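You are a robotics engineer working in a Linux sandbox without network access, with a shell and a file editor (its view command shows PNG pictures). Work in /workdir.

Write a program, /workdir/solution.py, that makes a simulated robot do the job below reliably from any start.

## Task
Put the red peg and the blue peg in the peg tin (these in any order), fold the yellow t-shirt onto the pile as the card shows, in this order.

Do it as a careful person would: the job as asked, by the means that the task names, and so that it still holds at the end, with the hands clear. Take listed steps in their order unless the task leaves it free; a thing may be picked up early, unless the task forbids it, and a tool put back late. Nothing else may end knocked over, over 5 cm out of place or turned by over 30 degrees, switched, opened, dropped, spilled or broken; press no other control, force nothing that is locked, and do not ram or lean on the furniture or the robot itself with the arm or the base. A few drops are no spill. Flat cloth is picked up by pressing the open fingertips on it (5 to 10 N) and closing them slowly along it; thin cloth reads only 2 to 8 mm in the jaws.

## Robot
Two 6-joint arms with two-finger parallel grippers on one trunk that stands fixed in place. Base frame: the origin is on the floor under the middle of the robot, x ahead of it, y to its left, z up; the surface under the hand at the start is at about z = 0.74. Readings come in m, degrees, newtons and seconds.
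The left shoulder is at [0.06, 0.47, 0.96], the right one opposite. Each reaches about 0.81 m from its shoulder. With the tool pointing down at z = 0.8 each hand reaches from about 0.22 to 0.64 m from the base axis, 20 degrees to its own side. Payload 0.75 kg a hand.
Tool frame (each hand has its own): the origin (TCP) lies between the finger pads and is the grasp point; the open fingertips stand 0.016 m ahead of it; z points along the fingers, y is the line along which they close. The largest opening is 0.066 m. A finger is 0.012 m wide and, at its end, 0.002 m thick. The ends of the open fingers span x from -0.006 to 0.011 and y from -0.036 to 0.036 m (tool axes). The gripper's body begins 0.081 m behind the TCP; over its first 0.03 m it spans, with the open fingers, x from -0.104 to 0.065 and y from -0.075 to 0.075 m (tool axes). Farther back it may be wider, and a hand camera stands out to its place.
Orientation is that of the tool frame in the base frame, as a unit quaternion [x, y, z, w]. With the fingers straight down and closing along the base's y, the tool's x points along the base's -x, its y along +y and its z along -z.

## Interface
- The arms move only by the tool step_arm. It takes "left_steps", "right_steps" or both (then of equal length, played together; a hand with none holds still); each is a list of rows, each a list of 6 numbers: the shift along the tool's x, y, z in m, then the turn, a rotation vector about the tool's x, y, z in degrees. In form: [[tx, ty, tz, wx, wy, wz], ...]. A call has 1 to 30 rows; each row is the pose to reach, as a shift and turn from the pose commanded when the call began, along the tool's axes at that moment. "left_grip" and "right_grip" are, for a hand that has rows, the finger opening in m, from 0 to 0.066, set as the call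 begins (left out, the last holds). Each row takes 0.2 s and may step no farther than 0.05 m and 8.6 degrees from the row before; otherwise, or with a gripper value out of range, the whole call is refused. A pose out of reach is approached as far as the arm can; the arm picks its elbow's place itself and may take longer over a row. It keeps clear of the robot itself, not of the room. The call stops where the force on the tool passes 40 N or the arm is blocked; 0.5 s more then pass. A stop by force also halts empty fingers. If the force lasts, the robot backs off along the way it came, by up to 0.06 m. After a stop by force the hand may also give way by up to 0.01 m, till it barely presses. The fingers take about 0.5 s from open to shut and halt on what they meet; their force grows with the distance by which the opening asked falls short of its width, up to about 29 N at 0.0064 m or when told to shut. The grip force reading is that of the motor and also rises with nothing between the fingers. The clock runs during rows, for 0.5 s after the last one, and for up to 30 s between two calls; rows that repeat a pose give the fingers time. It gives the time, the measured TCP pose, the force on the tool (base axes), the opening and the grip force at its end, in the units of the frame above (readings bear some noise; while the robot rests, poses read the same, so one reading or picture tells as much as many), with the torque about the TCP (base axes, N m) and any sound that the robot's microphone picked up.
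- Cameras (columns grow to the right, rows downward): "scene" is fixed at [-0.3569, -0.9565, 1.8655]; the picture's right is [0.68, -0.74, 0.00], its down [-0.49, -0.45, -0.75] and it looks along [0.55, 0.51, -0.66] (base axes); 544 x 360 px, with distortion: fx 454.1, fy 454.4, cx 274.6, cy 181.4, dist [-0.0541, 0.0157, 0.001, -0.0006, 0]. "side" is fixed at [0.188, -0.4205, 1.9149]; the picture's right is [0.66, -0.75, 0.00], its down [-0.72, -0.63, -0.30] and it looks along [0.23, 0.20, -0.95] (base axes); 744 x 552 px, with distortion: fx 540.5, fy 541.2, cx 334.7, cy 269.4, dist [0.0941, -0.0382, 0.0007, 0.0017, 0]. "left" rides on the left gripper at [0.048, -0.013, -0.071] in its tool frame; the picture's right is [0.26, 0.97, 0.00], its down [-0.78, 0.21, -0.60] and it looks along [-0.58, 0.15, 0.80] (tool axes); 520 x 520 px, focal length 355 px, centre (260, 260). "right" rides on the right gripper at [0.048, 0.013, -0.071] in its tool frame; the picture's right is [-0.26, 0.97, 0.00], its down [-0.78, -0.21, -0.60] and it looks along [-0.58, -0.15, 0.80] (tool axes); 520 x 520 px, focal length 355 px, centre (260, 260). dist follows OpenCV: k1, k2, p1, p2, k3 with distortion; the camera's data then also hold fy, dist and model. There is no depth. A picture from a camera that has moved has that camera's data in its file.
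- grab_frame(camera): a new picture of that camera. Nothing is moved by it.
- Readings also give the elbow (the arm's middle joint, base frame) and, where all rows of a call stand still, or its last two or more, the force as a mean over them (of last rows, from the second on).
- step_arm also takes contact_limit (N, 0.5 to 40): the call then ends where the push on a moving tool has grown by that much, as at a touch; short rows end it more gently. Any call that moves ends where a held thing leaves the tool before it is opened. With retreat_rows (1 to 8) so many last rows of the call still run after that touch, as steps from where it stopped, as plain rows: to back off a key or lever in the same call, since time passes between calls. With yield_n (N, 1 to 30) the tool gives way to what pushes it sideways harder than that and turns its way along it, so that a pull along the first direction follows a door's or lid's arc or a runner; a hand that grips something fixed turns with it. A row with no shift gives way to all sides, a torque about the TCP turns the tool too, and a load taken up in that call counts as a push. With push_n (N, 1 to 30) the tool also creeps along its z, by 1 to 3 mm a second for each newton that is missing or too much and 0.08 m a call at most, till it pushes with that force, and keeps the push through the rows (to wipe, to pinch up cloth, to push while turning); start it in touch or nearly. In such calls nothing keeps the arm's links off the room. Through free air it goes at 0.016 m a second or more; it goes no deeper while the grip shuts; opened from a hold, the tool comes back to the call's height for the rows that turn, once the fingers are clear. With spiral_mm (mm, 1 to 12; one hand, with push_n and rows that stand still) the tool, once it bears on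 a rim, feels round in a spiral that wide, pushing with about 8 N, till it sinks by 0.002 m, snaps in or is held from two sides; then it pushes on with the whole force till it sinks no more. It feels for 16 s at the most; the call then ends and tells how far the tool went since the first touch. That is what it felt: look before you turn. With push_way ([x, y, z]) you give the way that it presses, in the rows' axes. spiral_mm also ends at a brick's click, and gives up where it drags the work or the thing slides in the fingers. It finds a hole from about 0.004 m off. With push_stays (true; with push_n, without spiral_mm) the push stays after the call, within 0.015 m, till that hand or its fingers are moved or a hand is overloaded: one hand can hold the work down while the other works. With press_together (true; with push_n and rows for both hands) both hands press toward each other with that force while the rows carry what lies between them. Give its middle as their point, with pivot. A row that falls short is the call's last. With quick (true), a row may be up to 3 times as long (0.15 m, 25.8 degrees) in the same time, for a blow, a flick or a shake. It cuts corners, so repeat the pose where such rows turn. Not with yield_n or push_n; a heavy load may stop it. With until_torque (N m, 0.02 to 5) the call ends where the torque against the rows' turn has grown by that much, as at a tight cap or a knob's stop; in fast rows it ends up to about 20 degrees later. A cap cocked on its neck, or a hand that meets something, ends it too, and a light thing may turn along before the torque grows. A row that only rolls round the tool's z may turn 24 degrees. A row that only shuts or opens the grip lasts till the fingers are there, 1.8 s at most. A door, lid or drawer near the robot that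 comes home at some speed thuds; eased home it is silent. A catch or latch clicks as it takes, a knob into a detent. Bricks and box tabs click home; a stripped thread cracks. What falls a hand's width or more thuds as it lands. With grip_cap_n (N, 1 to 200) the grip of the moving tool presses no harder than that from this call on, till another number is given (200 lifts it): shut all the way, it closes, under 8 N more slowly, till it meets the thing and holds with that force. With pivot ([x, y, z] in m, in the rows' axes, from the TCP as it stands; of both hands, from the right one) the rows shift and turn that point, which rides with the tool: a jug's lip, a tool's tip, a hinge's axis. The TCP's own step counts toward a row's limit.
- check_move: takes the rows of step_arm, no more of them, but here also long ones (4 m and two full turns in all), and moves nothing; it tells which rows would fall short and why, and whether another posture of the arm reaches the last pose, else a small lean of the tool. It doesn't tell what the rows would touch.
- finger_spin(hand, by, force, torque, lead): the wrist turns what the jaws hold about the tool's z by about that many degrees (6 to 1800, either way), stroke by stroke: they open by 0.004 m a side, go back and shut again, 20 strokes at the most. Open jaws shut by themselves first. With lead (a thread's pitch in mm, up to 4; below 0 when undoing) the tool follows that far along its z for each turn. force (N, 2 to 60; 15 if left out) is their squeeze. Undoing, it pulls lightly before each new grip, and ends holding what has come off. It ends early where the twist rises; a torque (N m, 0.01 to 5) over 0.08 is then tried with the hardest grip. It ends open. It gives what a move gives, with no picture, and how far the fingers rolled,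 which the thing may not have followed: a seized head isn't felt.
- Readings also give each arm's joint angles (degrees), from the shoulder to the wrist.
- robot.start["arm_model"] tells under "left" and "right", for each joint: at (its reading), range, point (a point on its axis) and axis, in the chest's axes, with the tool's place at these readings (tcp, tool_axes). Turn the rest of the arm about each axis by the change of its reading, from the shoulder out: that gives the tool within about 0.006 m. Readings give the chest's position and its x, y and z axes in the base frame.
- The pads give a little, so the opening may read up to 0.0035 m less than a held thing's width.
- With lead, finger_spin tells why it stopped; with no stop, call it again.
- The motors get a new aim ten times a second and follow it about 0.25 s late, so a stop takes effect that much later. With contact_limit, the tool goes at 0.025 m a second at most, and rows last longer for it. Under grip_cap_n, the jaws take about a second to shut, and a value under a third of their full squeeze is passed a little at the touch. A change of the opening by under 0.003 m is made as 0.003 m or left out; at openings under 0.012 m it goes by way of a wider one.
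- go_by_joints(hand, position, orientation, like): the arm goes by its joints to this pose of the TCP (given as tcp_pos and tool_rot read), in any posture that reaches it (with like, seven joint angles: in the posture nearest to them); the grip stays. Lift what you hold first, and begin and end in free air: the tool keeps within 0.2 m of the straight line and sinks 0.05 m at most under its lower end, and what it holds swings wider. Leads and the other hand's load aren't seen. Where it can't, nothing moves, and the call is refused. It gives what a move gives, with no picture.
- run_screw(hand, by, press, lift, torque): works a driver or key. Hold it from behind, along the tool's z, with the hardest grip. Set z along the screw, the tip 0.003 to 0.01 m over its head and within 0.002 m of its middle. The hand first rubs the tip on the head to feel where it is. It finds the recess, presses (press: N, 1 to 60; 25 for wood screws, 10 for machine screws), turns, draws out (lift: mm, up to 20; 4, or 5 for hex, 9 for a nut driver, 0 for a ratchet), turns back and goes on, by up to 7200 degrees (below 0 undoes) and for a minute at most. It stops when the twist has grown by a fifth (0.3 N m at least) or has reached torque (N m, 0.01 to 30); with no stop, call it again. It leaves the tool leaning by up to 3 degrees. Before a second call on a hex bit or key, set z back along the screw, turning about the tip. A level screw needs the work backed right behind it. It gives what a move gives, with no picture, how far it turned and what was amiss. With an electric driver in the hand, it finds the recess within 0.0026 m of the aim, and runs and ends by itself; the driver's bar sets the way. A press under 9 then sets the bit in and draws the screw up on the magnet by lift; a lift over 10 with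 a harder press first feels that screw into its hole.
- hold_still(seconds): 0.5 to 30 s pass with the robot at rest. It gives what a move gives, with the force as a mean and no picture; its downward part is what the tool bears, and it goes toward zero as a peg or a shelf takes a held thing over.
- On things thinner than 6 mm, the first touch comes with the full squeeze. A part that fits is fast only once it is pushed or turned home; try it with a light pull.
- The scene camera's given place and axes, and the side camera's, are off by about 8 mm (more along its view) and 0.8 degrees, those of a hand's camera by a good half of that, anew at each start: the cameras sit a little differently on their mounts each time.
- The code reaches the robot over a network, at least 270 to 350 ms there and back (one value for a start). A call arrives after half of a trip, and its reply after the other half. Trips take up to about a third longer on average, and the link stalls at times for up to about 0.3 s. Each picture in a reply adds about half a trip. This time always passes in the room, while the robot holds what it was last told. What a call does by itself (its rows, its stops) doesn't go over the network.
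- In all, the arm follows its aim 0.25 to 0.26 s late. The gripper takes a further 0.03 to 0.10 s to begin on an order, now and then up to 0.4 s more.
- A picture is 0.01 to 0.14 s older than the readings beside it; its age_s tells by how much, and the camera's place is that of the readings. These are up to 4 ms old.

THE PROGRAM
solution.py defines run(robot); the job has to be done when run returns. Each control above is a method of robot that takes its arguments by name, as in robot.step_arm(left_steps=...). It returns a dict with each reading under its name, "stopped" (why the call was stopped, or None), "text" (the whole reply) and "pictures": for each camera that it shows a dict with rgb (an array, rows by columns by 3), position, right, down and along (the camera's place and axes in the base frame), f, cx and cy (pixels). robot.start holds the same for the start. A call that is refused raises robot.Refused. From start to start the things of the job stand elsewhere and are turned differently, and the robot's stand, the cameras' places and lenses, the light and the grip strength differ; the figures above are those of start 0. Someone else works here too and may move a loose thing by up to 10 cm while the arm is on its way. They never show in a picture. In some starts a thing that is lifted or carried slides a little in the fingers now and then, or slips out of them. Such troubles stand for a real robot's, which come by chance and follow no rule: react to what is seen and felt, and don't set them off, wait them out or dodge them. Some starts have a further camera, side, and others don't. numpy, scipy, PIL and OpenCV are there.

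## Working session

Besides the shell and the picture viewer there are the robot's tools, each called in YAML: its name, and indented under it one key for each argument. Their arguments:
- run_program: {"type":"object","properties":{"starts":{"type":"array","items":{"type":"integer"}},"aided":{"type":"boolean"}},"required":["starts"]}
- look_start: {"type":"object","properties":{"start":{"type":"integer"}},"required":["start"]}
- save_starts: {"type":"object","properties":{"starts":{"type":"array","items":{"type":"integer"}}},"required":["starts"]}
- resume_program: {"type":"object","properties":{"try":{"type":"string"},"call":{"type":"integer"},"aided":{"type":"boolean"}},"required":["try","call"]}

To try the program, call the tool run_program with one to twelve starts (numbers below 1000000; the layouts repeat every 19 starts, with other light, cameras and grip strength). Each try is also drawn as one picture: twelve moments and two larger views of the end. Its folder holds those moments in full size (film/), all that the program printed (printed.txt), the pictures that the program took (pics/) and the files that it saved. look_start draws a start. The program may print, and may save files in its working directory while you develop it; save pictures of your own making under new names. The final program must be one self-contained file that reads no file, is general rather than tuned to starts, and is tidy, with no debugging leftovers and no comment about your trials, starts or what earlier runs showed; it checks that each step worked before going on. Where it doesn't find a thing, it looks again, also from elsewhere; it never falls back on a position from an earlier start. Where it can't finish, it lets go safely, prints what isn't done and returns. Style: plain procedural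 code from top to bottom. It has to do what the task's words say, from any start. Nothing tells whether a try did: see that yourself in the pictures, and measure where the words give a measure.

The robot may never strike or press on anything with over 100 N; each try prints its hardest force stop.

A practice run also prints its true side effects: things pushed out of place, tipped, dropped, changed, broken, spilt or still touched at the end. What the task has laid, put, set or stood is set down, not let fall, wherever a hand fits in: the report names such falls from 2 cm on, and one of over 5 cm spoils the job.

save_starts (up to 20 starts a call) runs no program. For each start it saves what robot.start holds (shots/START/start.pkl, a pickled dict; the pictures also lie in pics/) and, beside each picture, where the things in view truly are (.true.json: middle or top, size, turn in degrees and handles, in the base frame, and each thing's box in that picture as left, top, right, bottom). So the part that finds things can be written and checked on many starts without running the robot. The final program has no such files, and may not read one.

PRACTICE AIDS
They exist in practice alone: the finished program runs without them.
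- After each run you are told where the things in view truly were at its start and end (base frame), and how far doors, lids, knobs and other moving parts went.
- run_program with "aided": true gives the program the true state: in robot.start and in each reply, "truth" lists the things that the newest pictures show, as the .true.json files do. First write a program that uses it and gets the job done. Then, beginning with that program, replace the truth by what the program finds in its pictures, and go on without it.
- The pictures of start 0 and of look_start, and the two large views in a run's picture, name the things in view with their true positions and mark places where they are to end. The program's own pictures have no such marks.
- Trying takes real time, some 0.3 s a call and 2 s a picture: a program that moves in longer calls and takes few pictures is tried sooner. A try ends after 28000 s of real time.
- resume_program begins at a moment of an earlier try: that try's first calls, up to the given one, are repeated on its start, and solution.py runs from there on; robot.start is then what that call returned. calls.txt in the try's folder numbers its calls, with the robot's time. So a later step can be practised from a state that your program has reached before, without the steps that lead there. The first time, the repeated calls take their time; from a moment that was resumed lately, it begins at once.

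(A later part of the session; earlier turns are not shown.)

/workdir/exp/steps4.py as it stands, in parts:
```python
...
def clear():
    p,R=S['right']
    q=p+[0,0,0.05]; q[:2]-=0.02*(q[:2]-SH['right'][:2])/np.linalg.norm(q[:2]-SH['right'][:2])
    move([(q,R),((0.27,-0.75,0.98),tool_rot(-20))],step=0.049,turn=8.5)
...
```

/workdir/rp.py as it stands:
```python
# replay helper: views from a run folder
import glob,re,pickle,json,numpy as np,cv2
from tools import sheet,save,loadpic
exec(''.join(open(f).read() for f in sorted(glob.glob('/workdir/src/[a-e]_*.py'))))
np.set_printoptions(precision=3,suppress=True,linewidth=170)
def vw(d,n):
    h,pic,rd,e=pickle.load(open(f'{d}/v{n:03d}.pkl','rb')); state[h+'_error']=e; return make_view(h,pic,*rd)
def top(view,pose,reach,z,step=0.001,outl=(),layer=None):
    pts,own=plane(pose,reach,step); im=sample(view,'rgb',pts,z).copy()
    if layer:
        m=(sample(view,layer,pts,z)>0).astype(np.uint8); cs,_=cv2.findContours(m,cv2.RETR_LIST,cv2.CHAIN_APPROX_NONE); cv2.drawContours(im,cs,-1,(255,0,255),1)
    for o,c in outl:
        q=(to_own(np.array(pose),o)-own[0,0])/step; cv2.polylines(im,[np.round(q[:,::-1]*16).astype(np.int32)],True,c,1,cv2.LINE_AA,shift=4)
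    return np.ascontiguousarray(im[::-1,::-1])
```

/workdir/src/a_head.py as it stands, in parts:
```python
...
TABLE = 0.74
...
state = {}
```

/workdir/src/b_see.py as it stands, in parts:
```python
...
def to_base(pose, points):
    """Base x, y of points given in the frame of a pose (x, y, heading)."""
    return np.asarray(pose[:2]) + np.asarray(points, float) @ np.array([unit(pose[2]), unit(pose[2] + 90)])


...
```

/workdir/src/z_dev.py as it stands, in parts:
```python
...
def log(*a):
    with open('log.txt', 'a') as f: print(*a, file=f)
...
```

View /workdir/v/a.png

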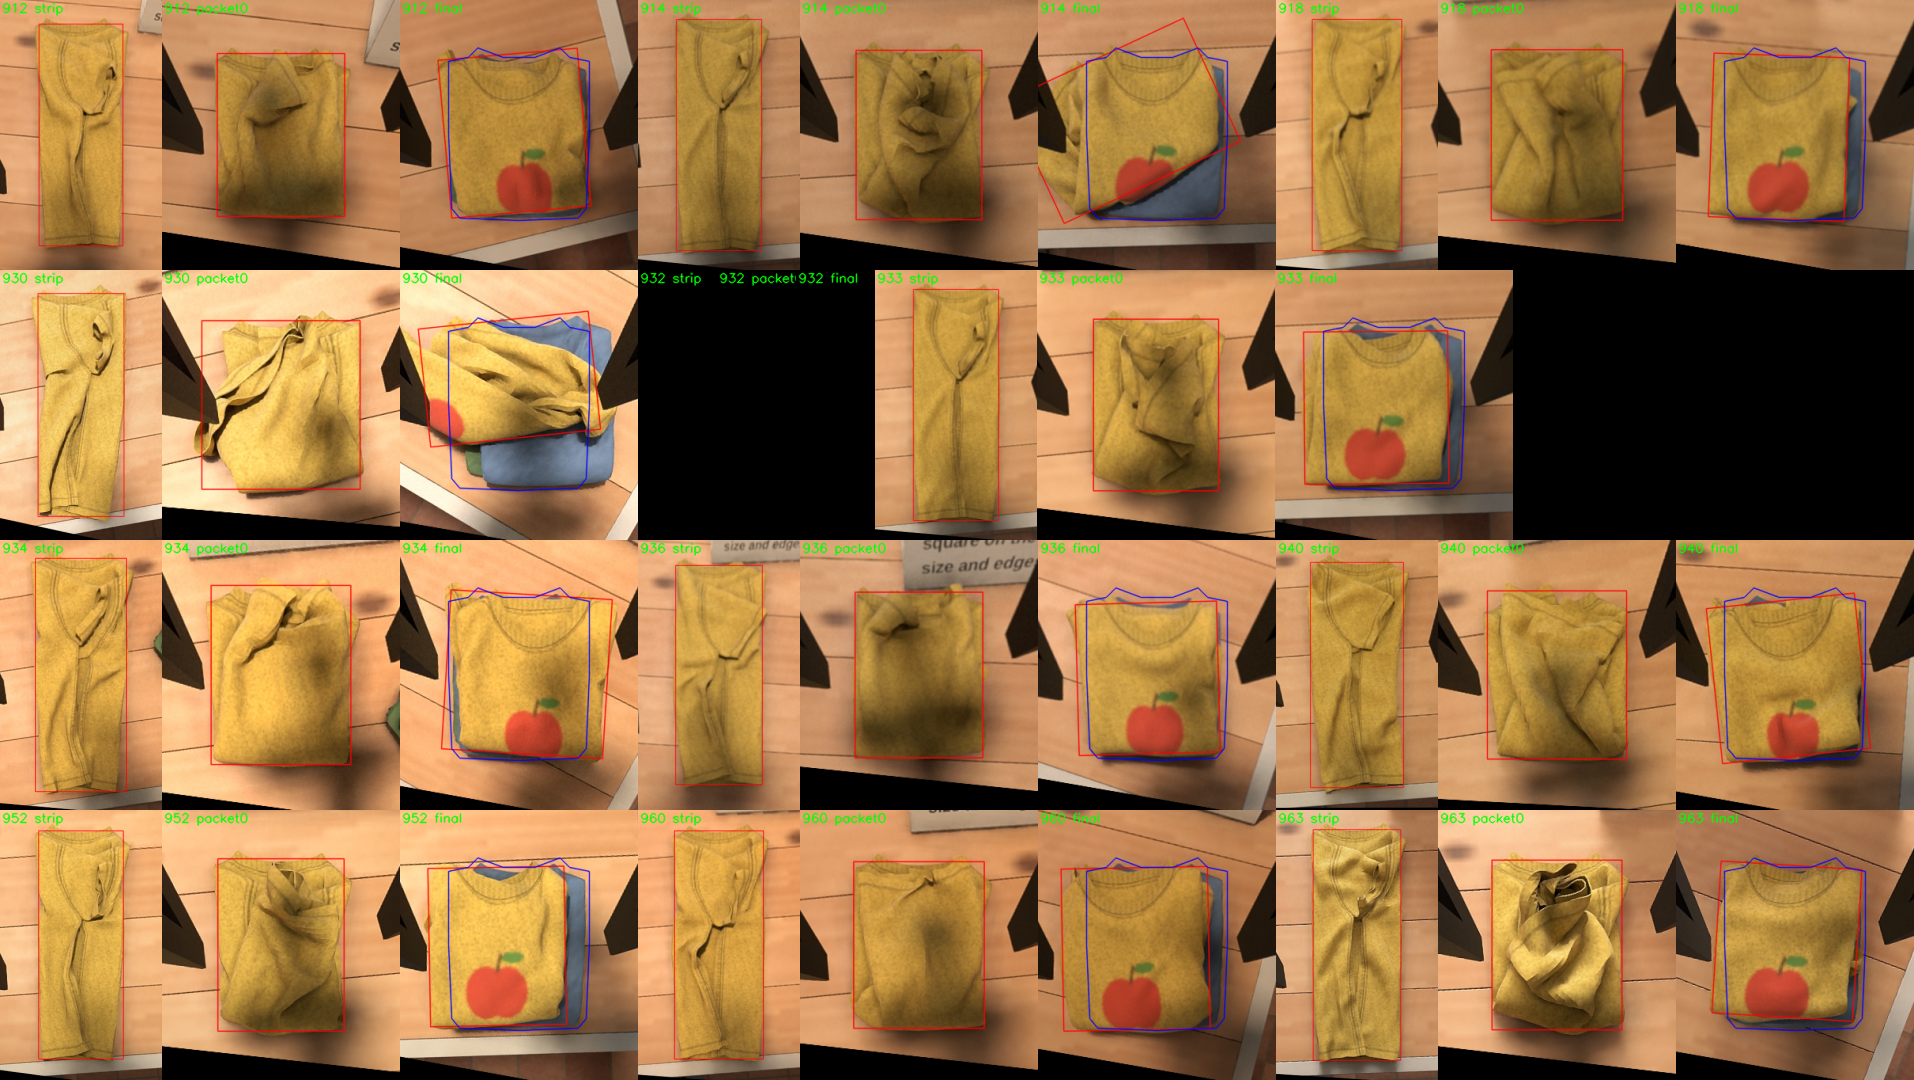

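```bash
cd /workdir && for k in 912 918 934 936 960 940 914 933 952 963 930; do echo == $k; awk '/measure_cloth/{n++} n>=1' runs/018_start$k/log.txt | awk '/fold_hem_up/{exit} {print}' | tail -12 | grep -A5 -E " press" | cut -c1-150; done; grep -h -B3 -A2 STOP runs/018_start{936,930,934}/log.txt | cut -c1-200; tail -30 runs/018_start932/log.txt | cut -c1-170
```

```text
== 912
134.9 #80 press([ 0.273 -0.308  0.759],#,7) -> [-0.002 -0.003 -0.006]
      mv t=135.9 #81 p=[ 0.279  -0.3032  0.7593] d=[1 7 7] F=[-10.3, -4.0, 20.6] gap=0.0247  
      mv t=137.3 #82 p=[ 0.2867 -0.3015  0.7601] d=[3 8 9] F=[-9.1, -4.3, 27.0] gap=0.0067  
137.3 #82 pinch_edge[..] -> [ 0.284 -0.307  0.741]
      mv t=142.3 #83 p=[ 0.6019 -0.2755  0.7872] d=[-3  1  0] F=[-12.8, -4.6, 2.4] gap=0.0055  
      mv t=148.7 #84 p=[ 0.6336 -0.2709  0.7927] d=[-2  3 -2] F=[-18.5, -6.5, 1.3] gap=0.0254  
== 918
136.2 #80 press([ 0.314 -0.366  0.76 ],#,7) -> [-0.002 -0.002 -0.006]
      mv t=137.2 #81 p=[ 0.3213 -0.3634  0.7586] d=[2 5 6] F=[-9.9, -1.4, 21.9] gap=0.0246  
      mv t=138.7 #82 p=[ 0.3301 -0.3637  0.7597] d=[6 6 8] F=[-9.2, -2.8, 23.4] gap=0.0066  
138.7 #82 pinch_edge[..] -> [ 0.326 -0.368  0.741]
      mv t=143.8 #83 p=[ 0.6449 -0.3974  0.7887] d=[0 4 2] F=[-13.1, -2.5, 2.8] gap=0.0055  
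      mv t=146.5 #84 p=[ 0.6736 -0.4005  0.7936] d=[-1  4 -1] F=[-18.9, -1.9, 1.5] gap=0.0254  
== 934
141.6 #79 press([ 0.328 -0.379  0.76 ],#,7) -> [-0.003 -0.001 -0.006]
      mv t=143.3 #80 p=[ 0.3393 -0.3782  0.7602] d=[7 3 8] F=[-4.0, -1.1, 19.2] gap=0.0247  
      mv t=144.9 #81 p=[ 0.3451 -0.378   0.7605] d=[ 7  4 10] F=[-7.9, -2.3, 26.8] gap=0.0077  
144.9 #81 pinch_edge[..] -> [ 0.339 -0.381  0.741]
      mv t=149.9 #82 p=[ 0.6532 -0.4271  0.7868] d=[-3  4  0] F=[-14.9, -1.0, 2.3] gap=0.0059  
      mv t=152.1 #83 p=[ 0.6845 -0.4319  0.7965] d=[-1  4  2] F=[-25.0, -1.6, 3.8] gap=0.0248  
== 936
134.8 #79 press([ 0.27  -0.351  0.759],#,7) -> [-0.004 -0.001 -0.005]
      mv t=135.9 #80 p=[ 0.2779 -0.3491  0.7597] d=[4 3 7] F=[-11.7, -2.8, 27.3] gap=0.0246  
      mv t=137.3 #81 p=[ 0.2872 -0.3482  0.7608] d=[7 3 9] F=[-9.3, -3.0, 30.3] gap=0.0078  
137.3 #81 pinch_edge[..] -> [ 0.282 -0.35   0.741]
      mv t=142.4 #82 p=[ 0.6016 -0.3286  0.7884] d=[-2  1  1] F=[-12.0, -3.2, 2.5] gap=0.0063  
      mv t=144.1 #83 p=[ 0.6335 -0.3266  0.7952] d=[0 1 0] F=[-14.9, -3.4, 2.4] gap=0.0253  
== 960
126.6 #72 press([ 0.262 -0.263  0.758],#,7) -> [-0.002 -0.003 -0.004]
      mv t=128.1 #73 p=[ 0.2673 -0.2608  0.7603] d=[-1  6  6] F=[-7.5, -4.4, 17.4] gap=0.0248  
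      mv t=129.6 #74 p=[ 0.2719 -0.2605  0.7606] d=[-2  7  7] F=[-7.8, -2.9, 19.7] gap=0.0053  
129.6 #74 pinch_edge[..] -> [ 0.273 -0.264  0.741]
      mv t=134.7 #75 p=[ 0.5913 -0.2863  0.7873] d=[-4  3  0] F=[-13.4, -5.0, 2.8] gap=0.0049  
      mv t=136.5 #76 p=[ 0.6232 -0.2891  0.7929] d=[-2  3 -2] F=[-19.0, -6.9, 1.3] gap=0.0248  
== 940
118.1 #69 press([ 0.312 -0.327  0.76 ],#,7) -> [-0.003 -0.    -0.006]
      mv t=119.2 #70 p=[ 0.3199 -0.3243  0.7588] d=[4 4 7] F=[-8.6, -3.0, 17.5] gap=0.0246  
      mv t=120.7 #71 p=[ 0.3287 -0.3251  0.7601] d=[7 4 9] F=[-5.9, -2.3, 19.5] gap=0.007  
120.7 #71 pinch_edge[..] -> [ 0.324 -0.328  0.741]
      mv t=125.8 #72 p=[ 0.6426 -0.3472  0.7889] d=[-1  4  2] F=[-13.0, -3.6, 1.9] gap=0.005  
      mv t=127.4 #73 p=[ 0.6754 -0.3483  0.7964] d=[2 5 2] F=[-17.8, -4.0, 2.3] gap=0.0251  
== 914
130.3 #74 press([ 0.262 -0.273  0.757],#,7) -> [-0.003 -0.002 -0.004]
      mv t=131.6 #75 p=[ 0.2688 -0.2709  0.7608] d=[3 5 7] F=[-4.9, -3.9, 14.7] gap=0.0248  
      mv t=133.1 #76 p=[ 0.2738 -0.2716  0.7611] d=[2 5 8] F=[-5.4, -3.6, 16.6] gap=0.0067  
133.1 #76 pinch_edge[..] -> [ 0.272 -0.274  0.741]
      mv t=138.1 #77 p=[ 0.5892 -0.3012  0.7897] d=[-4  3  3] F=[-12.5, -4.6, 2.2] gap=0.0048  
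      mv t=140.4 #78 p=[ 0.6205 -0.3033  0.7962] d=[-3  4  1] F=[-17.7, -4.6, 2.5] gap=0.0248  
== 933
134.7 #72 press([ 0.262 -0.27   0.757],#,7) -> [-0.002 -0.    -0.004]
      mv t=135.8 #73 p=[ 0.2668 -0.2683  0.7602] d=[-1  2  7] F=[-7.1, -4.7, 14.4] gap=0.0246  
      mv t=137.3 #74 p=[ 0.2735 -0.2685  0.7607] d=[0 3 7] F=[-5.8, -3.8, 14.6] gap=0.0051  
137.3 #74 pinch_edge[..] -> [ 0.272 -0.271  0.741]
      mv t=142.5 #75 p=[ 0.5919 -0.3047  0.7891] d=[-1  1  2] F=[-12.5, -3.4, 2.2] gap=0.0046  
      mv t=145.2 #76 p=[ 0.6199 -0.3055  0.7954] d=[-3  4  0] F=[-17.0, -5.2, 2.1] gap=0.0246  
== 952
134.8 #78 press([ 0.262 -0.269  0.758],#,7) -> [-0.003 -0.002 -0.004]
      mv t=136.5 #79 p=[ 0.2681 -0.2656  0.7605] d=[1 6 7] F=[-5.5, -2.8, 15.8] gap=0.0252  
      mv t=137.9 #80 p=[ 0.2734 -0.2659  0.7607] d=[1 7 7] F=[-5.9, -2.9, 18.0] gap=0.0083  
137.9 #80 pinch_edge[..] -> [ 0.273 -0.27   0.741]
      mv t=143.0 #81 p=[ 0.5919 -0.293   0.7876] d=[-3  4  1] F=[-8.6, -2.5, 2.5] gap=0.0058  
      mv t=145.2 #82 p=[ 0.6223 -0.2954  0.7943] d=[-2  4 -1] F=[-18.2, -6.1, 1.4] gap=0.0248  
== 963
114.4 #66 press([ 0.262 -0.282  0.757],#,7) -> [-0.004 -0.002 -0.004]
      mv t=116.0 #67 p=[ 0.2672 -0.2803  0.7599] d=[2 4 6] F=[-8.4, -4.8, 17.0] gap=0.0246  
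      mv t=117.4 #68 p=[ 0.2725 -0.2802  0.7603] d=[1 4 7] F=[-10.1, -4.9, 20.5] gap=0.0045  
117.4 #68 pinch_edge[..] -> [ 0.272 -0.283  0.741]
      mv t=122.5 #69 p=[ 0.5918 -0.2974  0.7878] d=[-2  1  1] F=[-13.2, -4.4, 3.1] gap=0.0042  
      mv t=124.1 #70 p=[ 0.6241 -0.2977  0.7963] d=[0 2 1] F=[-17.6, -5.5, 0.9] gap=0.0253  
== 930
145.4 #82 press([ 0.362 -0.355  0.76 ],#,7) -> [-0.005 -0.002 -0.009]
      mv t=146.6 #83 p=[ 0.3637 -0.3526  0.7577] d=[0 0 0] F=[-1.9, -1.9, 7.0] gap=0.0211 STOP stopped in row 1 (right hand): the force on the tool pa
      mv t=148.1 #84 p=[ 0.3673 -0.352   0.7588] d=[-3  8 10] F=[-10.7, -2.2, 27.6] gap=0.0055  
148.1 #84 pinch_edge[..] -> [ 0.374 -0.357  0.741]
      mv t=153.2 #85 p=[ 0.6773 -0.3956  0.7815] d=[-10  10  -4] F=[-12.9, -2.1, 2.9] gap=0.0051  
      mv t=154.8 #86 p=[ 0.7102 -0.4016  0.7877] d=[-7  9 -6] F=[-15.7, -2.3, 1.2] gap=0.025  
      mv t=174.9 #102 p=[ 0.2705 -0.3913  0.7659] d=[5 1 6] F=[-2.8, 1.1, 17.3] gap=0.0647  
174.9 #102 press([ 0.268 -0.392  0.767],#,7) -> [-0.003 -0.001 -0.007]
      mv t=175.9 #103 p=[ 0.2716 -0.3931  0.7618] d=[4 7 5] F=[-6.1, 7.4, 21.7] gap=0.0435  
      mv t=177.1 #104 p=[ 0.2715 -0.3977  0.7598] d=[0 0 0] F=[2.8, 0.0, -1.3] gap=0.0202 STOP stopped in row 1 (right hand): the force on the tool passed its limit at 40 N (the readings are from afte
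      mv t=179.0 #105 p=[ 0.2766 -0.4025  0.758 ] d=[5 9 8] F=[-9.3, 2.7, 35.3] gap=0.0096  
179.0 #105 pinch_edge[..] -> [ 0.276 -0.413  0.741]
--
      mv t=114.0 #63 p=[ 0.6307 -0.2359  0.8425] d=[ -1   0 -13] F=[9.9, 3.7, -3.8] gap=0.0659  
114.0 #64 find_sleeve(view,[ 0.364 -0.463  3.099],1,range(-18, 19, 3)) -> [ 0.328 -0.416  2.951]
      mv t=116.2 #65 p=[ 0.6197 -0.1729  0.7914] d=[0 3 6] F=[-10.2, -6.3, 3.0] gap=0.0398  
      mv t=117.5 #66 p=[ 0.6181 -0.1759  0.7962] d=[0 0 0] F=[-9.4, -5.0, -0.2] gap=0.0398 STOP stopped in row 2 (right hand): the force on the tool passed its limit at 40 N (the readings are from aft
      mv t=120.0 #67 p=[ 0.6235 -0.1736  0.7576] d=[3 3 9] F=[-16.4, -8.7, 3.3] gap=0.0398  
      mv t=121.2 #68 p=[ 0.624  -0.1735  0.7567] d=[ 4  3 13] F=[-14.2, -6.9, 6.5] gap=0.0398  
--
      mv t=144.5 #81 p=[ 0.3652 -0.3544  0.7603] d=[8 3 6] F=[1.8, 0.9, 3.8] gap=0.0499  
      mv t=145.4 #82 p=[ 0.365  -0.3547  0.7597] d=[8 3 9] F=[-1.7, -0.7, 15.2] gap=0.0503  
145.4 #82 press([ 0.362 -0.355  0.76 ],#,7) -> [-0.005 -0.002 -0.009]
      mv t=146.6 #83 p=[ 0.3637 -0.3526  0.7577] d=[0 0 0] F=[-1.9, -1.9, 7.0] gap=0.0211 STOP stopped in row 1 (right hand): the force on the tool passed its limit at 45 N (the readings are from afte
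      mv t=148.1 #84 p=[ 0.3673 -0.352   0.7588] d=[-3  8 10] F=[-10.7, -2.2, 27.6] gap=0.0055  
148.1 #84 pinch_edge[..] -> [ 0.374 -0.357  0.741]
--
153.2 #84 fold_hem_up([ 0.546 -0.414 -9.054],0.4329) -> True
      mv t=156.5 #85 p=[ 0.5844 -0.4037  1.0014] d=[ 4 -2 -1] F=[-13.8, -1.2, -5.2] gap=0.066  
156.5 #86 measure_cloth(view,0.7520,[ 0.655 -0.431 -9.054]) -> ([ 0.663 -0.429 -8.054],[0.226 0.177],#)
      mv t=158.1 #87 p=[ 0.5886 -0.4026  0.9862] d=[0 0 0] F=[16.0, 0.5, 1.9] gap=0.066 STOP stopped in row 1 (right hand): the force on the tool passed its limit at 40 N (the readings are from after 
      mv t=160.7 #88 p=[ 0.6607 -0.4248  0.818 ] d=[-2  4 11] F=[-17.8, -1.3, 0.9] gap=0.066  
      mv t=162.4 #89 p=[ 0.6668 -0.4243  0.778 ] d=[ 4  4 16] F=[-1.1, -1.4, 2.2] gap=0.066  
74.3 #45 edge_offset(view,[ 0.285 -0.098  0.74 ],85.3364,0.7420) -> None
      mv t=76.2 #46 p=[ 0.2839 -0.1051  0.7885] d=[ 0 -2  2] F=[-3.4, -5.5, 2.3] gap=0.0398  
      mv t=77.5 #47 p=[ 0.2848 -0.1037  0.7724] d=[ 1 -1  4] F=[-3.6, -5.1, 3.6] gap=0.0398  
      mv t=78.9 #48 p=[ 0.2854 -0.1022  0.7608] d=[2 1 8] F=[-4.2, -5.7, 9.9] gap=0.0401  
78.9 #48 press([ 0.284 -0.103  0.756],#,6) -> [-0.     0.    -0.003]
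      mv t=80.5 #49 p=[ 0.2839 -0.1124  0.7609] d=[ 2 10  8] F=[4.4, 7.4, 8.5] gap=0.0394  
      mv t=82.3 #50 p=[ 0.2867 -0.1164  0.7611] d=[5 6 8] F=[2.1, 2.3, 10.4] gap=0.0  
      mv t=83.7 #51 p=[ 0.281  -0.122   0.7674] d=[-1  1 -5] F=[2.9, 5.3, -5.9] gap=0.0401  
      mv t=84.6 #52 p=[ 0.2806 -0.1249  0.7955] d=[-1 -2 -7] F=[-0.9, 0.2, -5.1] gap=0.0401  
      mv t=86.2 #53 p=[ 0.2826 -0.1162  0.8144] d=[-1 -3 -7] F=[-0.4, 0.2, -5.1] gap=0.066  
86.2 #54 edge_offset(view,[ 0.285 -0.098  0.74 ],85.3364,0.7420) -> None
      mv t=88.1 #55 p=[ 0.2855 -0.1043  0.7908] d=[ 1 -1  5] F=[-4.0, -6.7, 2.5] gap=0.0401  
      mv t=89.3 #56 p=[ 0.2862 -0.1032  0.7731] d=[2 0 5] F=[-2.2, -2.8, 3.6] gap=0.0401  
      mv t=90.7 #57 p=[ 0.2869 -0.1016  0.7608] d=[4 2 8] F=[-2.4, -3.9, 11.3] gap=0.0405  
90.7 #57 press([ 0.284 -0.103  0.756],#,6) -> [-0.001  0.    -0.003]
      mv t=92.3 #58 p=[ 0.2839 -0.1139  0.7609] d=[3 9 8] F=[4.2, 8.9, 7.9] gap=0.0394  
      mv t=94.3 #59 p=[ 0.2862 -0.118   0.7609] d=[5 5 8] F=[1.4, 1.5, 9.3] gap=0.0  
      mv t=95.7 #60 p=[ 0.2807 -0.1229  0.7674] d=[ 0  0 -5] F=[3.5, 5.6, -5.5] gap=0.0401  
      mv t=96.7 #61 p=[ 0.2793 -0.1258  0.7959] d=[-2 -3 -7] F=[1.1, 1.9, -5.3] gap=0.0401  
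      mv t=98.3 #62 p=[ 0.2814 -0.119   0.8137] d=[-2 -6 -7] F=[0.9, 1.0, -6.0] gap=0.066  
98.3 #63 edge_offset(view,[ 0.285 -0.098  0.74 ],85.3364,0.7420) -> None
      mv t=100.2 #64 p=[ 0.2826 -0.1055  0.7896] d=[-2 -2  4] F=[-3.7, -5.7, 2.1] gap=0.0401  
      mv t=101.4 #65 p=[ 0.2833 -0.1046  0.7718] d=[-1 -1  4] F=[-3.2, -5.7, 2.5] gap=0.0401  
      mv t=102.8 #66 p=[ 0.284  -0.1035  0.7593] d=[-1 -1  6] F=[-6.0, -9.2, 9.7] gap=0.0394  
102.8 #66 press([ 0.284 -0.103  0.756],#,6) -> [ 0.001  0.001 -0.003]
      mv t=104.4 #67 p=[ 0.2834 -0.111   0.759 ] d=[ 0 11  6] F=[4.5, 11.6, 3.8] gap=0.0391  
      mv t=106.2 #68 p=[ 0.2852 -0.1188  0.7587] d=[2 3 6] F=[1.2, 0.8, 6.3] gap=0.0  
      mv t=107.6 #69 p=[ 0.283  -0.1219  0.7667] d=[ 0  0 -6] F=[3.9, 5.6, -5.5] gap=0.0401  
      mv t=108.6 #70 p=[ 0.2819 -0.1241  0.7952] d=[-1 -2 -8] F=[1.4, 0.8, -4.3] gap=0.0401  
108.6 #70 fold_corner([ 0.236 -0.262 -4.664],1) -> False
```

View /workdir/runs/018_start912/film.png

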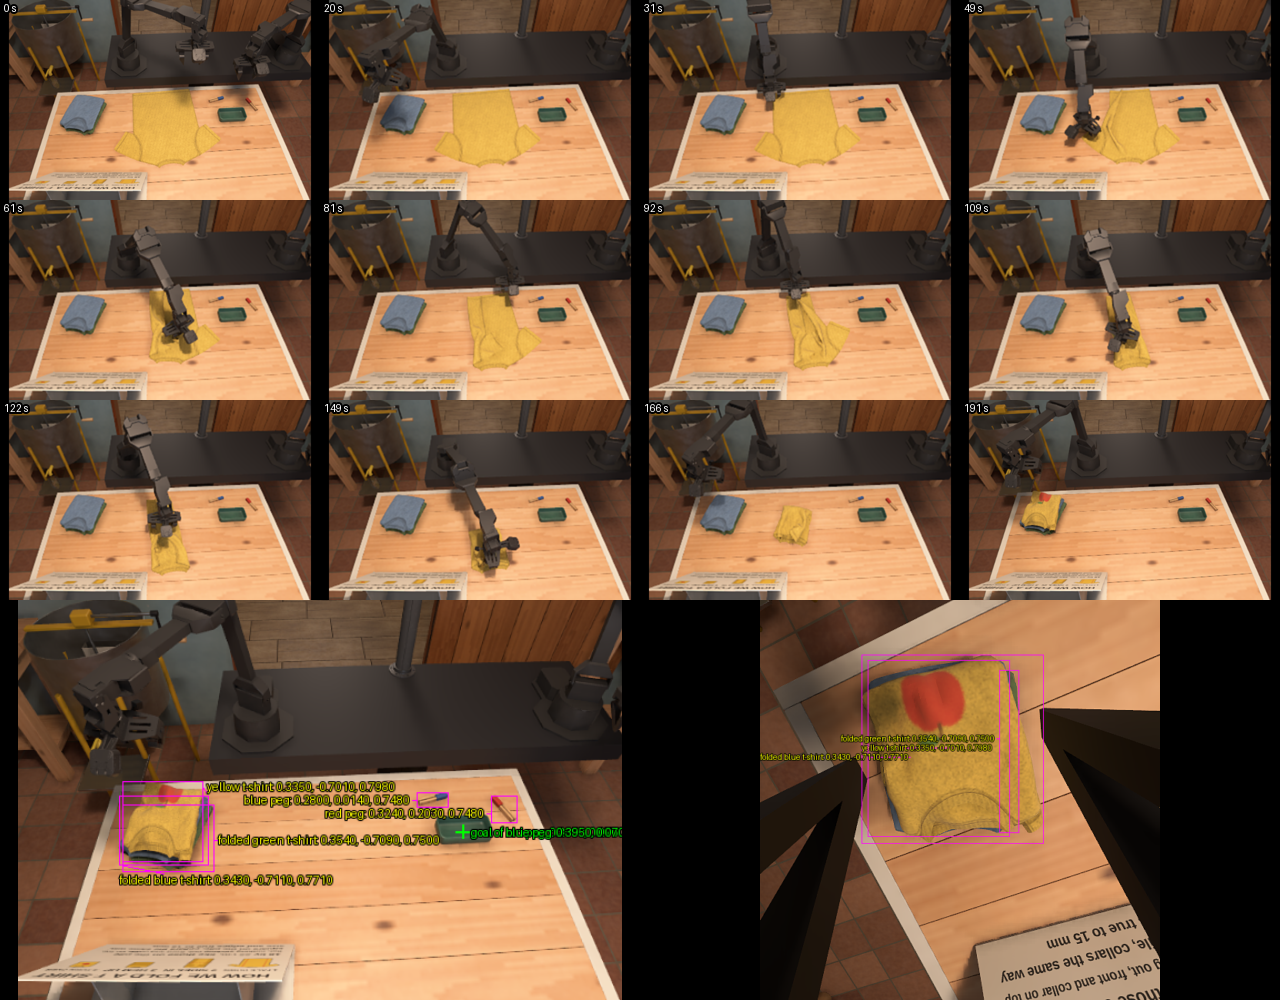

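```bash
cd /workdir && ls runs/016_start572 runs/017_start724 | grep png | tr '\n' ' '; which gcc g++ cc clang; python3 -c "import numba" ; python3 -c "import mujoco"; nproc; cat t11.py
```

```text
film.png o01_half.png o02_half.png o03_strip.png o04_hem1.png o05_hem2.png o06_packet.png o07_packet.png o08_roll1.png o09_roll2.png o10_roll3.png o11_final.png film.png o01_sl0.png o02_half.png o03_half.png o04_sl2.png o05_strip.png o06_hem1.png o07_hem2.png o08_packet.png o09_packet.png o10_roll1.png o11_roll2.png o12_roll3.png o13_final.png 2
import sys
from rp import *
ims=[]
for k in sys.argv[2].split(','):
    d=f'runs/{sys.argv[1]}_start{k}'; L=open(d+'/log.txt').read().split('\n')
    i=[j for j,l in enumerate(L) if 'edge_offset' in l and '0.7440' in l][0]
    print(k,L[i]); print('\n'.join(l[6:130] for l in L[i+1:i+9] if 'mv' in l))
    n=int(re.search(r'#(\d+)',L[i]).group(1)); p=[float(x) for x in re.search(r'\[(.*?)\]',L[i]).group(1).split()]; off=float(L[i].split('->')[1]) if 'None' not in L[i] else 0
    state.clear(); v=vw(d,n); h=float(L[i].split('],')[1].split(',')[0])-180
    im=top(v,(p[0]+0.02,p[1],h),(0.06,0.07),TABLE+.003,0.0004,outl=[(to_base((p[0],p[1],h),[(-off,-.006),(-off,.006)]),(255,0,0))]); cv2.putText(im,k,(2,14),0,0.5,(0,255,0),1)
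    ims.append(np.vstack([im]+[cv2.resize(cv2.imread(glob.glob(d+f'/o*_hem{j}.png')[0])[...,::-1],(im.shape[1],298)) for j in (1,2)]))
cv2.imwrite('v/a.png',np.hstack(ims)[...,::-1])which: no gcc in (/usr/local/sbin:/usr/local/bin:/usr/sbin:/usr/bin:/sbin:/bin)
which: no g++ in (/usr/local/sbin:/usr/local/bin:/usr/sbin:/usr/bin:/sbin:/bin)
which: no cc in (/usr/local/sbin:/usr/local/bin:/usr/sbin:/usr/bin:/sbin:/bin)
which: no clang in (/usr/local/sbin:/usr/local/bin:/usr/sbin:/usr/bin:/sbin:/bin)
Traceback (most recent call last):
  File "<string>", line 1, in <module>
    import numba
ModuleNotFoundError: No module named 'numba'
```

View /workdir/v/a.png

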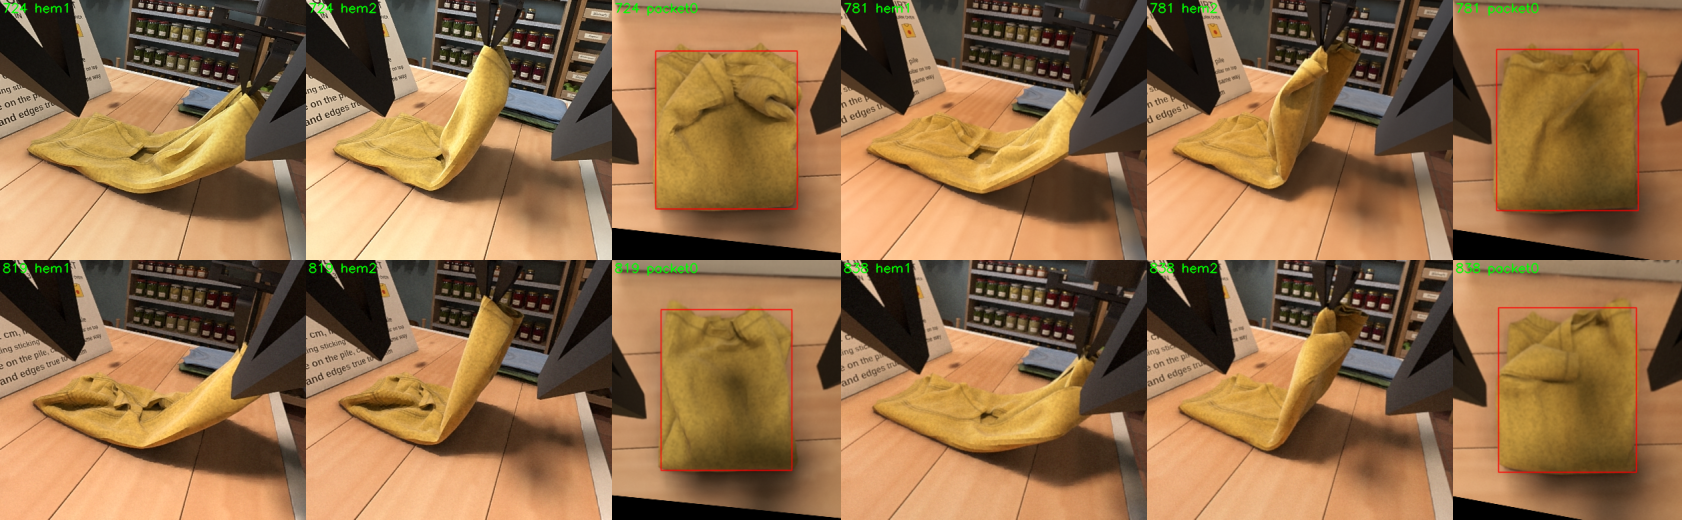

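```bash
cd /workdir && cat > t14.py <<'E'
# t14.py RUN [starts]: hem close-up over the packet it gave
import sys
from rp import *
ims=[]
ks=sys.argv[2].split(',') if len(sys.argv)>2 else sorted((d.split('start')[-1] for d in glob.glob(f'runs/{sys.argv[1]}_*')),key=int)
for k in ks:
    d=f'runs/{sys.argv[1]}_start{k}'; L=open(d+'/log.txt').read().split('\n')
    i=[j for j,l in enumerate(L) if 'edge_offset' in l and '0.7440' in l]
    if not i: continue
    i=i[0]
    n=int(re.search(r'#(\d+)',L[i]).group(1)); p=[float(x) for x in re.search(r'\[(.*?)\]',L[i]).group(1).split()]; off=float(L[i].split('->')[1]) if 'None' not in L[i] else 0
    state.clear(); v=vw(d,n); h=float(L[i].split('],')[1].split(',')[0])-180
    im=top(v,(p[0]+0.02,p[1],h),(0.05,0.075),TABLE+.003,0.0005,outl=[(to_base((p[0],p[1],h),[(-off,-.006),(-off,.006)]),(255,0,0))]); cv2.putText(im,k,(2,14),0,0.5,(0,255,0),1)
    pk=cv2.imread(sorted(glob.glob(d+'/o*_packet.png'))[0])[...,::-1][40:-50]
    ims.append(np.vstack([im,pk]))
while len(ims)%6: ims.append(ims[0]*0)
cv2.imwrite('v/a.png',np.vstack([np.hstack(ims[i:i+6]) for i in range(0,len(ims),6)])[...,::-1])
E
python3 t14.py 018
```

```text
(no output)
```

View /workdir/v/a.png

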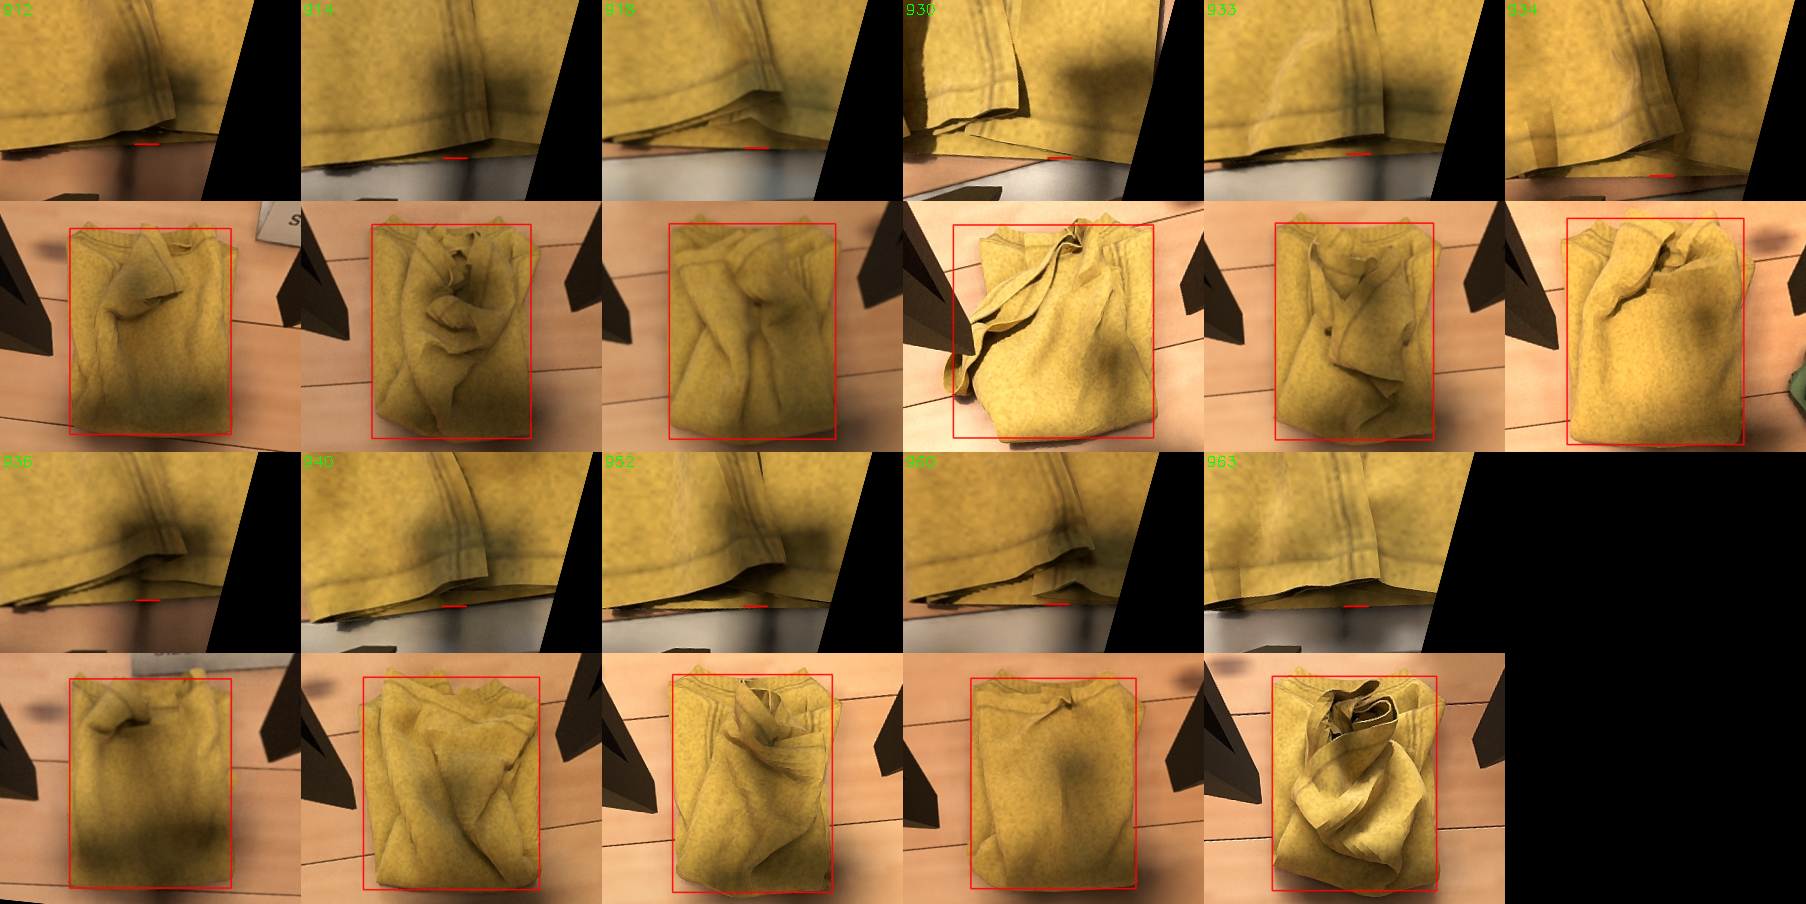

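```bash
cd /workdir && python3 t14.py 017; grep -h VARIANT runs/017_*/log.txt | cut -c1-220; for d in runs/017_*; do echo $d $(grep -B3 "pinch_edge" $d/log.txt | head -4 | grep mv | sed 's/.*p=//' | tail -2 | tr '\n' ' '); done
```

```text
VARIANT 0 {'du': 0.0, 'dist': 0.39, 'a1': 35, 'high': 0.18, 'back': 0.0, 'extra': 0.012, 'bulge': 1.0, 'mode': 'hang', 'step': 0.025, 'h': 0.15, 'over': 0.1, 'corner': True, 'cu': 0.035, 'ht': 6, 'F': 0.09, 'ou': 0.0, 'e
VARIANT 1 {'du': -0.01, 'dist': 0.39, 'a1': 35, 'high': 0.18, 'back': 0.0, 'extra': 0.012, 'bulge': 1.0, 'mode': 'hang', 'step': 0.025, 'h': 0.15, 'over': 0.1, 'corner': True, 'cu': 0.035, 'ht': 6, 'F': 0.09, 'ou': 0.0, 
VARIANT 2 {'du': 0.0, 'dist': 0.39, 'a1': 45, 'high': 0.18, 'back': 0.0, 'extra': 0.012, 'bulge': 1.0, 'mode': 'hang', 'step': 0.025, 'h': 0.15, 'over': 0.1, 'corner': True, 'cu': 0.035, 'ht': 6, 'F': 0.09, 'ou': 0.008, 
VARIANT 3 {'du': 0.0, 'dist': 0.39, 'a1': 35, 'high': 0.18, 'back': 0.0, 'extra': 0.012, 'bulge': 1.0, 'mode': 'hang', 'step': 0.025, 'h': 0.15, 'over': 0.1, 'corner': True, 'cu': 0.035, 'ht': 6, 'F': 0.09, 'ou': 0.0, 'e
VARIANT 4 {'du': -0.01, 'dist': 0.39, 'a1': 35, 'high': 0.18, 'back': 0.0, 'extra': 0.012, 'bulge': 1.0, 'mode': 'hang', 'step': 0.025, 'h': 0.15, 'over': 0.1, 'corner': True, 'cu': 0.035, 'ht': 6, 'F': 0.09, 'ou': 0.0, 
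VARIANT 5 {'du': 0.0, 'dist': 0.39, 'a1': 45, 'high': 0.18, 'back': 0.0, 'extra': 0.012, 'bulge': 1.0, 'mode': 'hang', 'step': 0.025, 'h': 0.15, 'over': 0.1, 'corner': True, 'cu': 0.035, 'ht': 6, 'F': 0.09, 'ou': 0.008, 
VARIANT 6 {'du': 0.0, 'dist': 0.39, 'a1': 35, 'high': 0.18, 'back': 0.0, 'extra': 0.012, 'bulge': 1.0, 'mode': 'hang', 'step': 0.025, 'h': 0.15, 'over': 0.1, 'corner': True, 'cu': 0.035, 'ht': 6, 'F': 0.09, 'ou': 0.0, 'e
VARIANT 7 {'du': -0.01, 'dist': 0.39, 'a1': 35, 'high': 0.18, 'back': 0.0, 'extra': 0.012, 'bulge': 1.0, 'mode': 'hang', 'step': 0.025, 'h': 0.15, 'over': 0.1, 'corner': True, 'cu': 0.035, 'ht': 6, 'F': 0.09, 'ou': 0.0, 
VARIANT 8 {'du': 0.0, 'dist': 0.39, 'a1': 45, 'high': 0.18, 'back': 0.0, 'extra': 0.012, 'bulge': 1.0, 'mode': 'hang', 'step': 0.025, 'h': 0.15, 'over': 0.1, 'corner': True, 'cu': 0.035, 'ht': 6, 'F': 0.09, 'ou': 0.008, 
VARIANT 9 {'du': 0.0, 'dist': 0.39, 'a1': 35, 'high': 0.18, 'back': 0.0, 'extra': 0.012, 'bulge': 1.0, 'mode': 'hang', 'step': 0.025, 'h': 0.15, 'over': 0.1, 'corner': False, 'cu': 0.035, 'ht': 6, 'F': 0.084, 'ou': 0.016
VARIANT 10 {'du': -0.01, 'dist': 0.39, 'a1': 35, 'high': 0.18, 'back': 0.0, 'extra': 0.012, 'bulge': 1.0, 'mode': 'hang', 'step': 0.025, 'h': 0.15, 'over': 0.1, 'corner': False, 'cu': 0.035, 'ht': 6, 'F': 0.084, 'ou': 0.
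VARIANT 11 {'du': 0.0, 'dist': 0.39, 'a1': 45, 'high': 0.18, 'back': 0.0, 'extra': 0.012, 'bulge': 1.0, 'mode': 'hang', 'step': 0.025, 'h': 0.15, 'over': 0.1, 'corner': False, 'cu': 0.035, 'ht': 6, 'F': 0.084, 'ou': 0.01
runs/017_start686 0.0246 0.0023
runs/017_start705 0.0251 0.002
runs/017_start724 0.0247 0.0029
runs/017_start743 0.0254 0.0016
runs/017_start762 0.0252 0.003
runs/017_start781 0.025 0.004
runs/017_start800 0.0226 0.0044
runs/017_start819 0.025 0.0077
runs/017_start838 0.025 0.0065
runs/017_start857 0.0251 0.0045
runs/017_start876 0.025 0.0022
runs/017_start895 0.0252 0.0052
```

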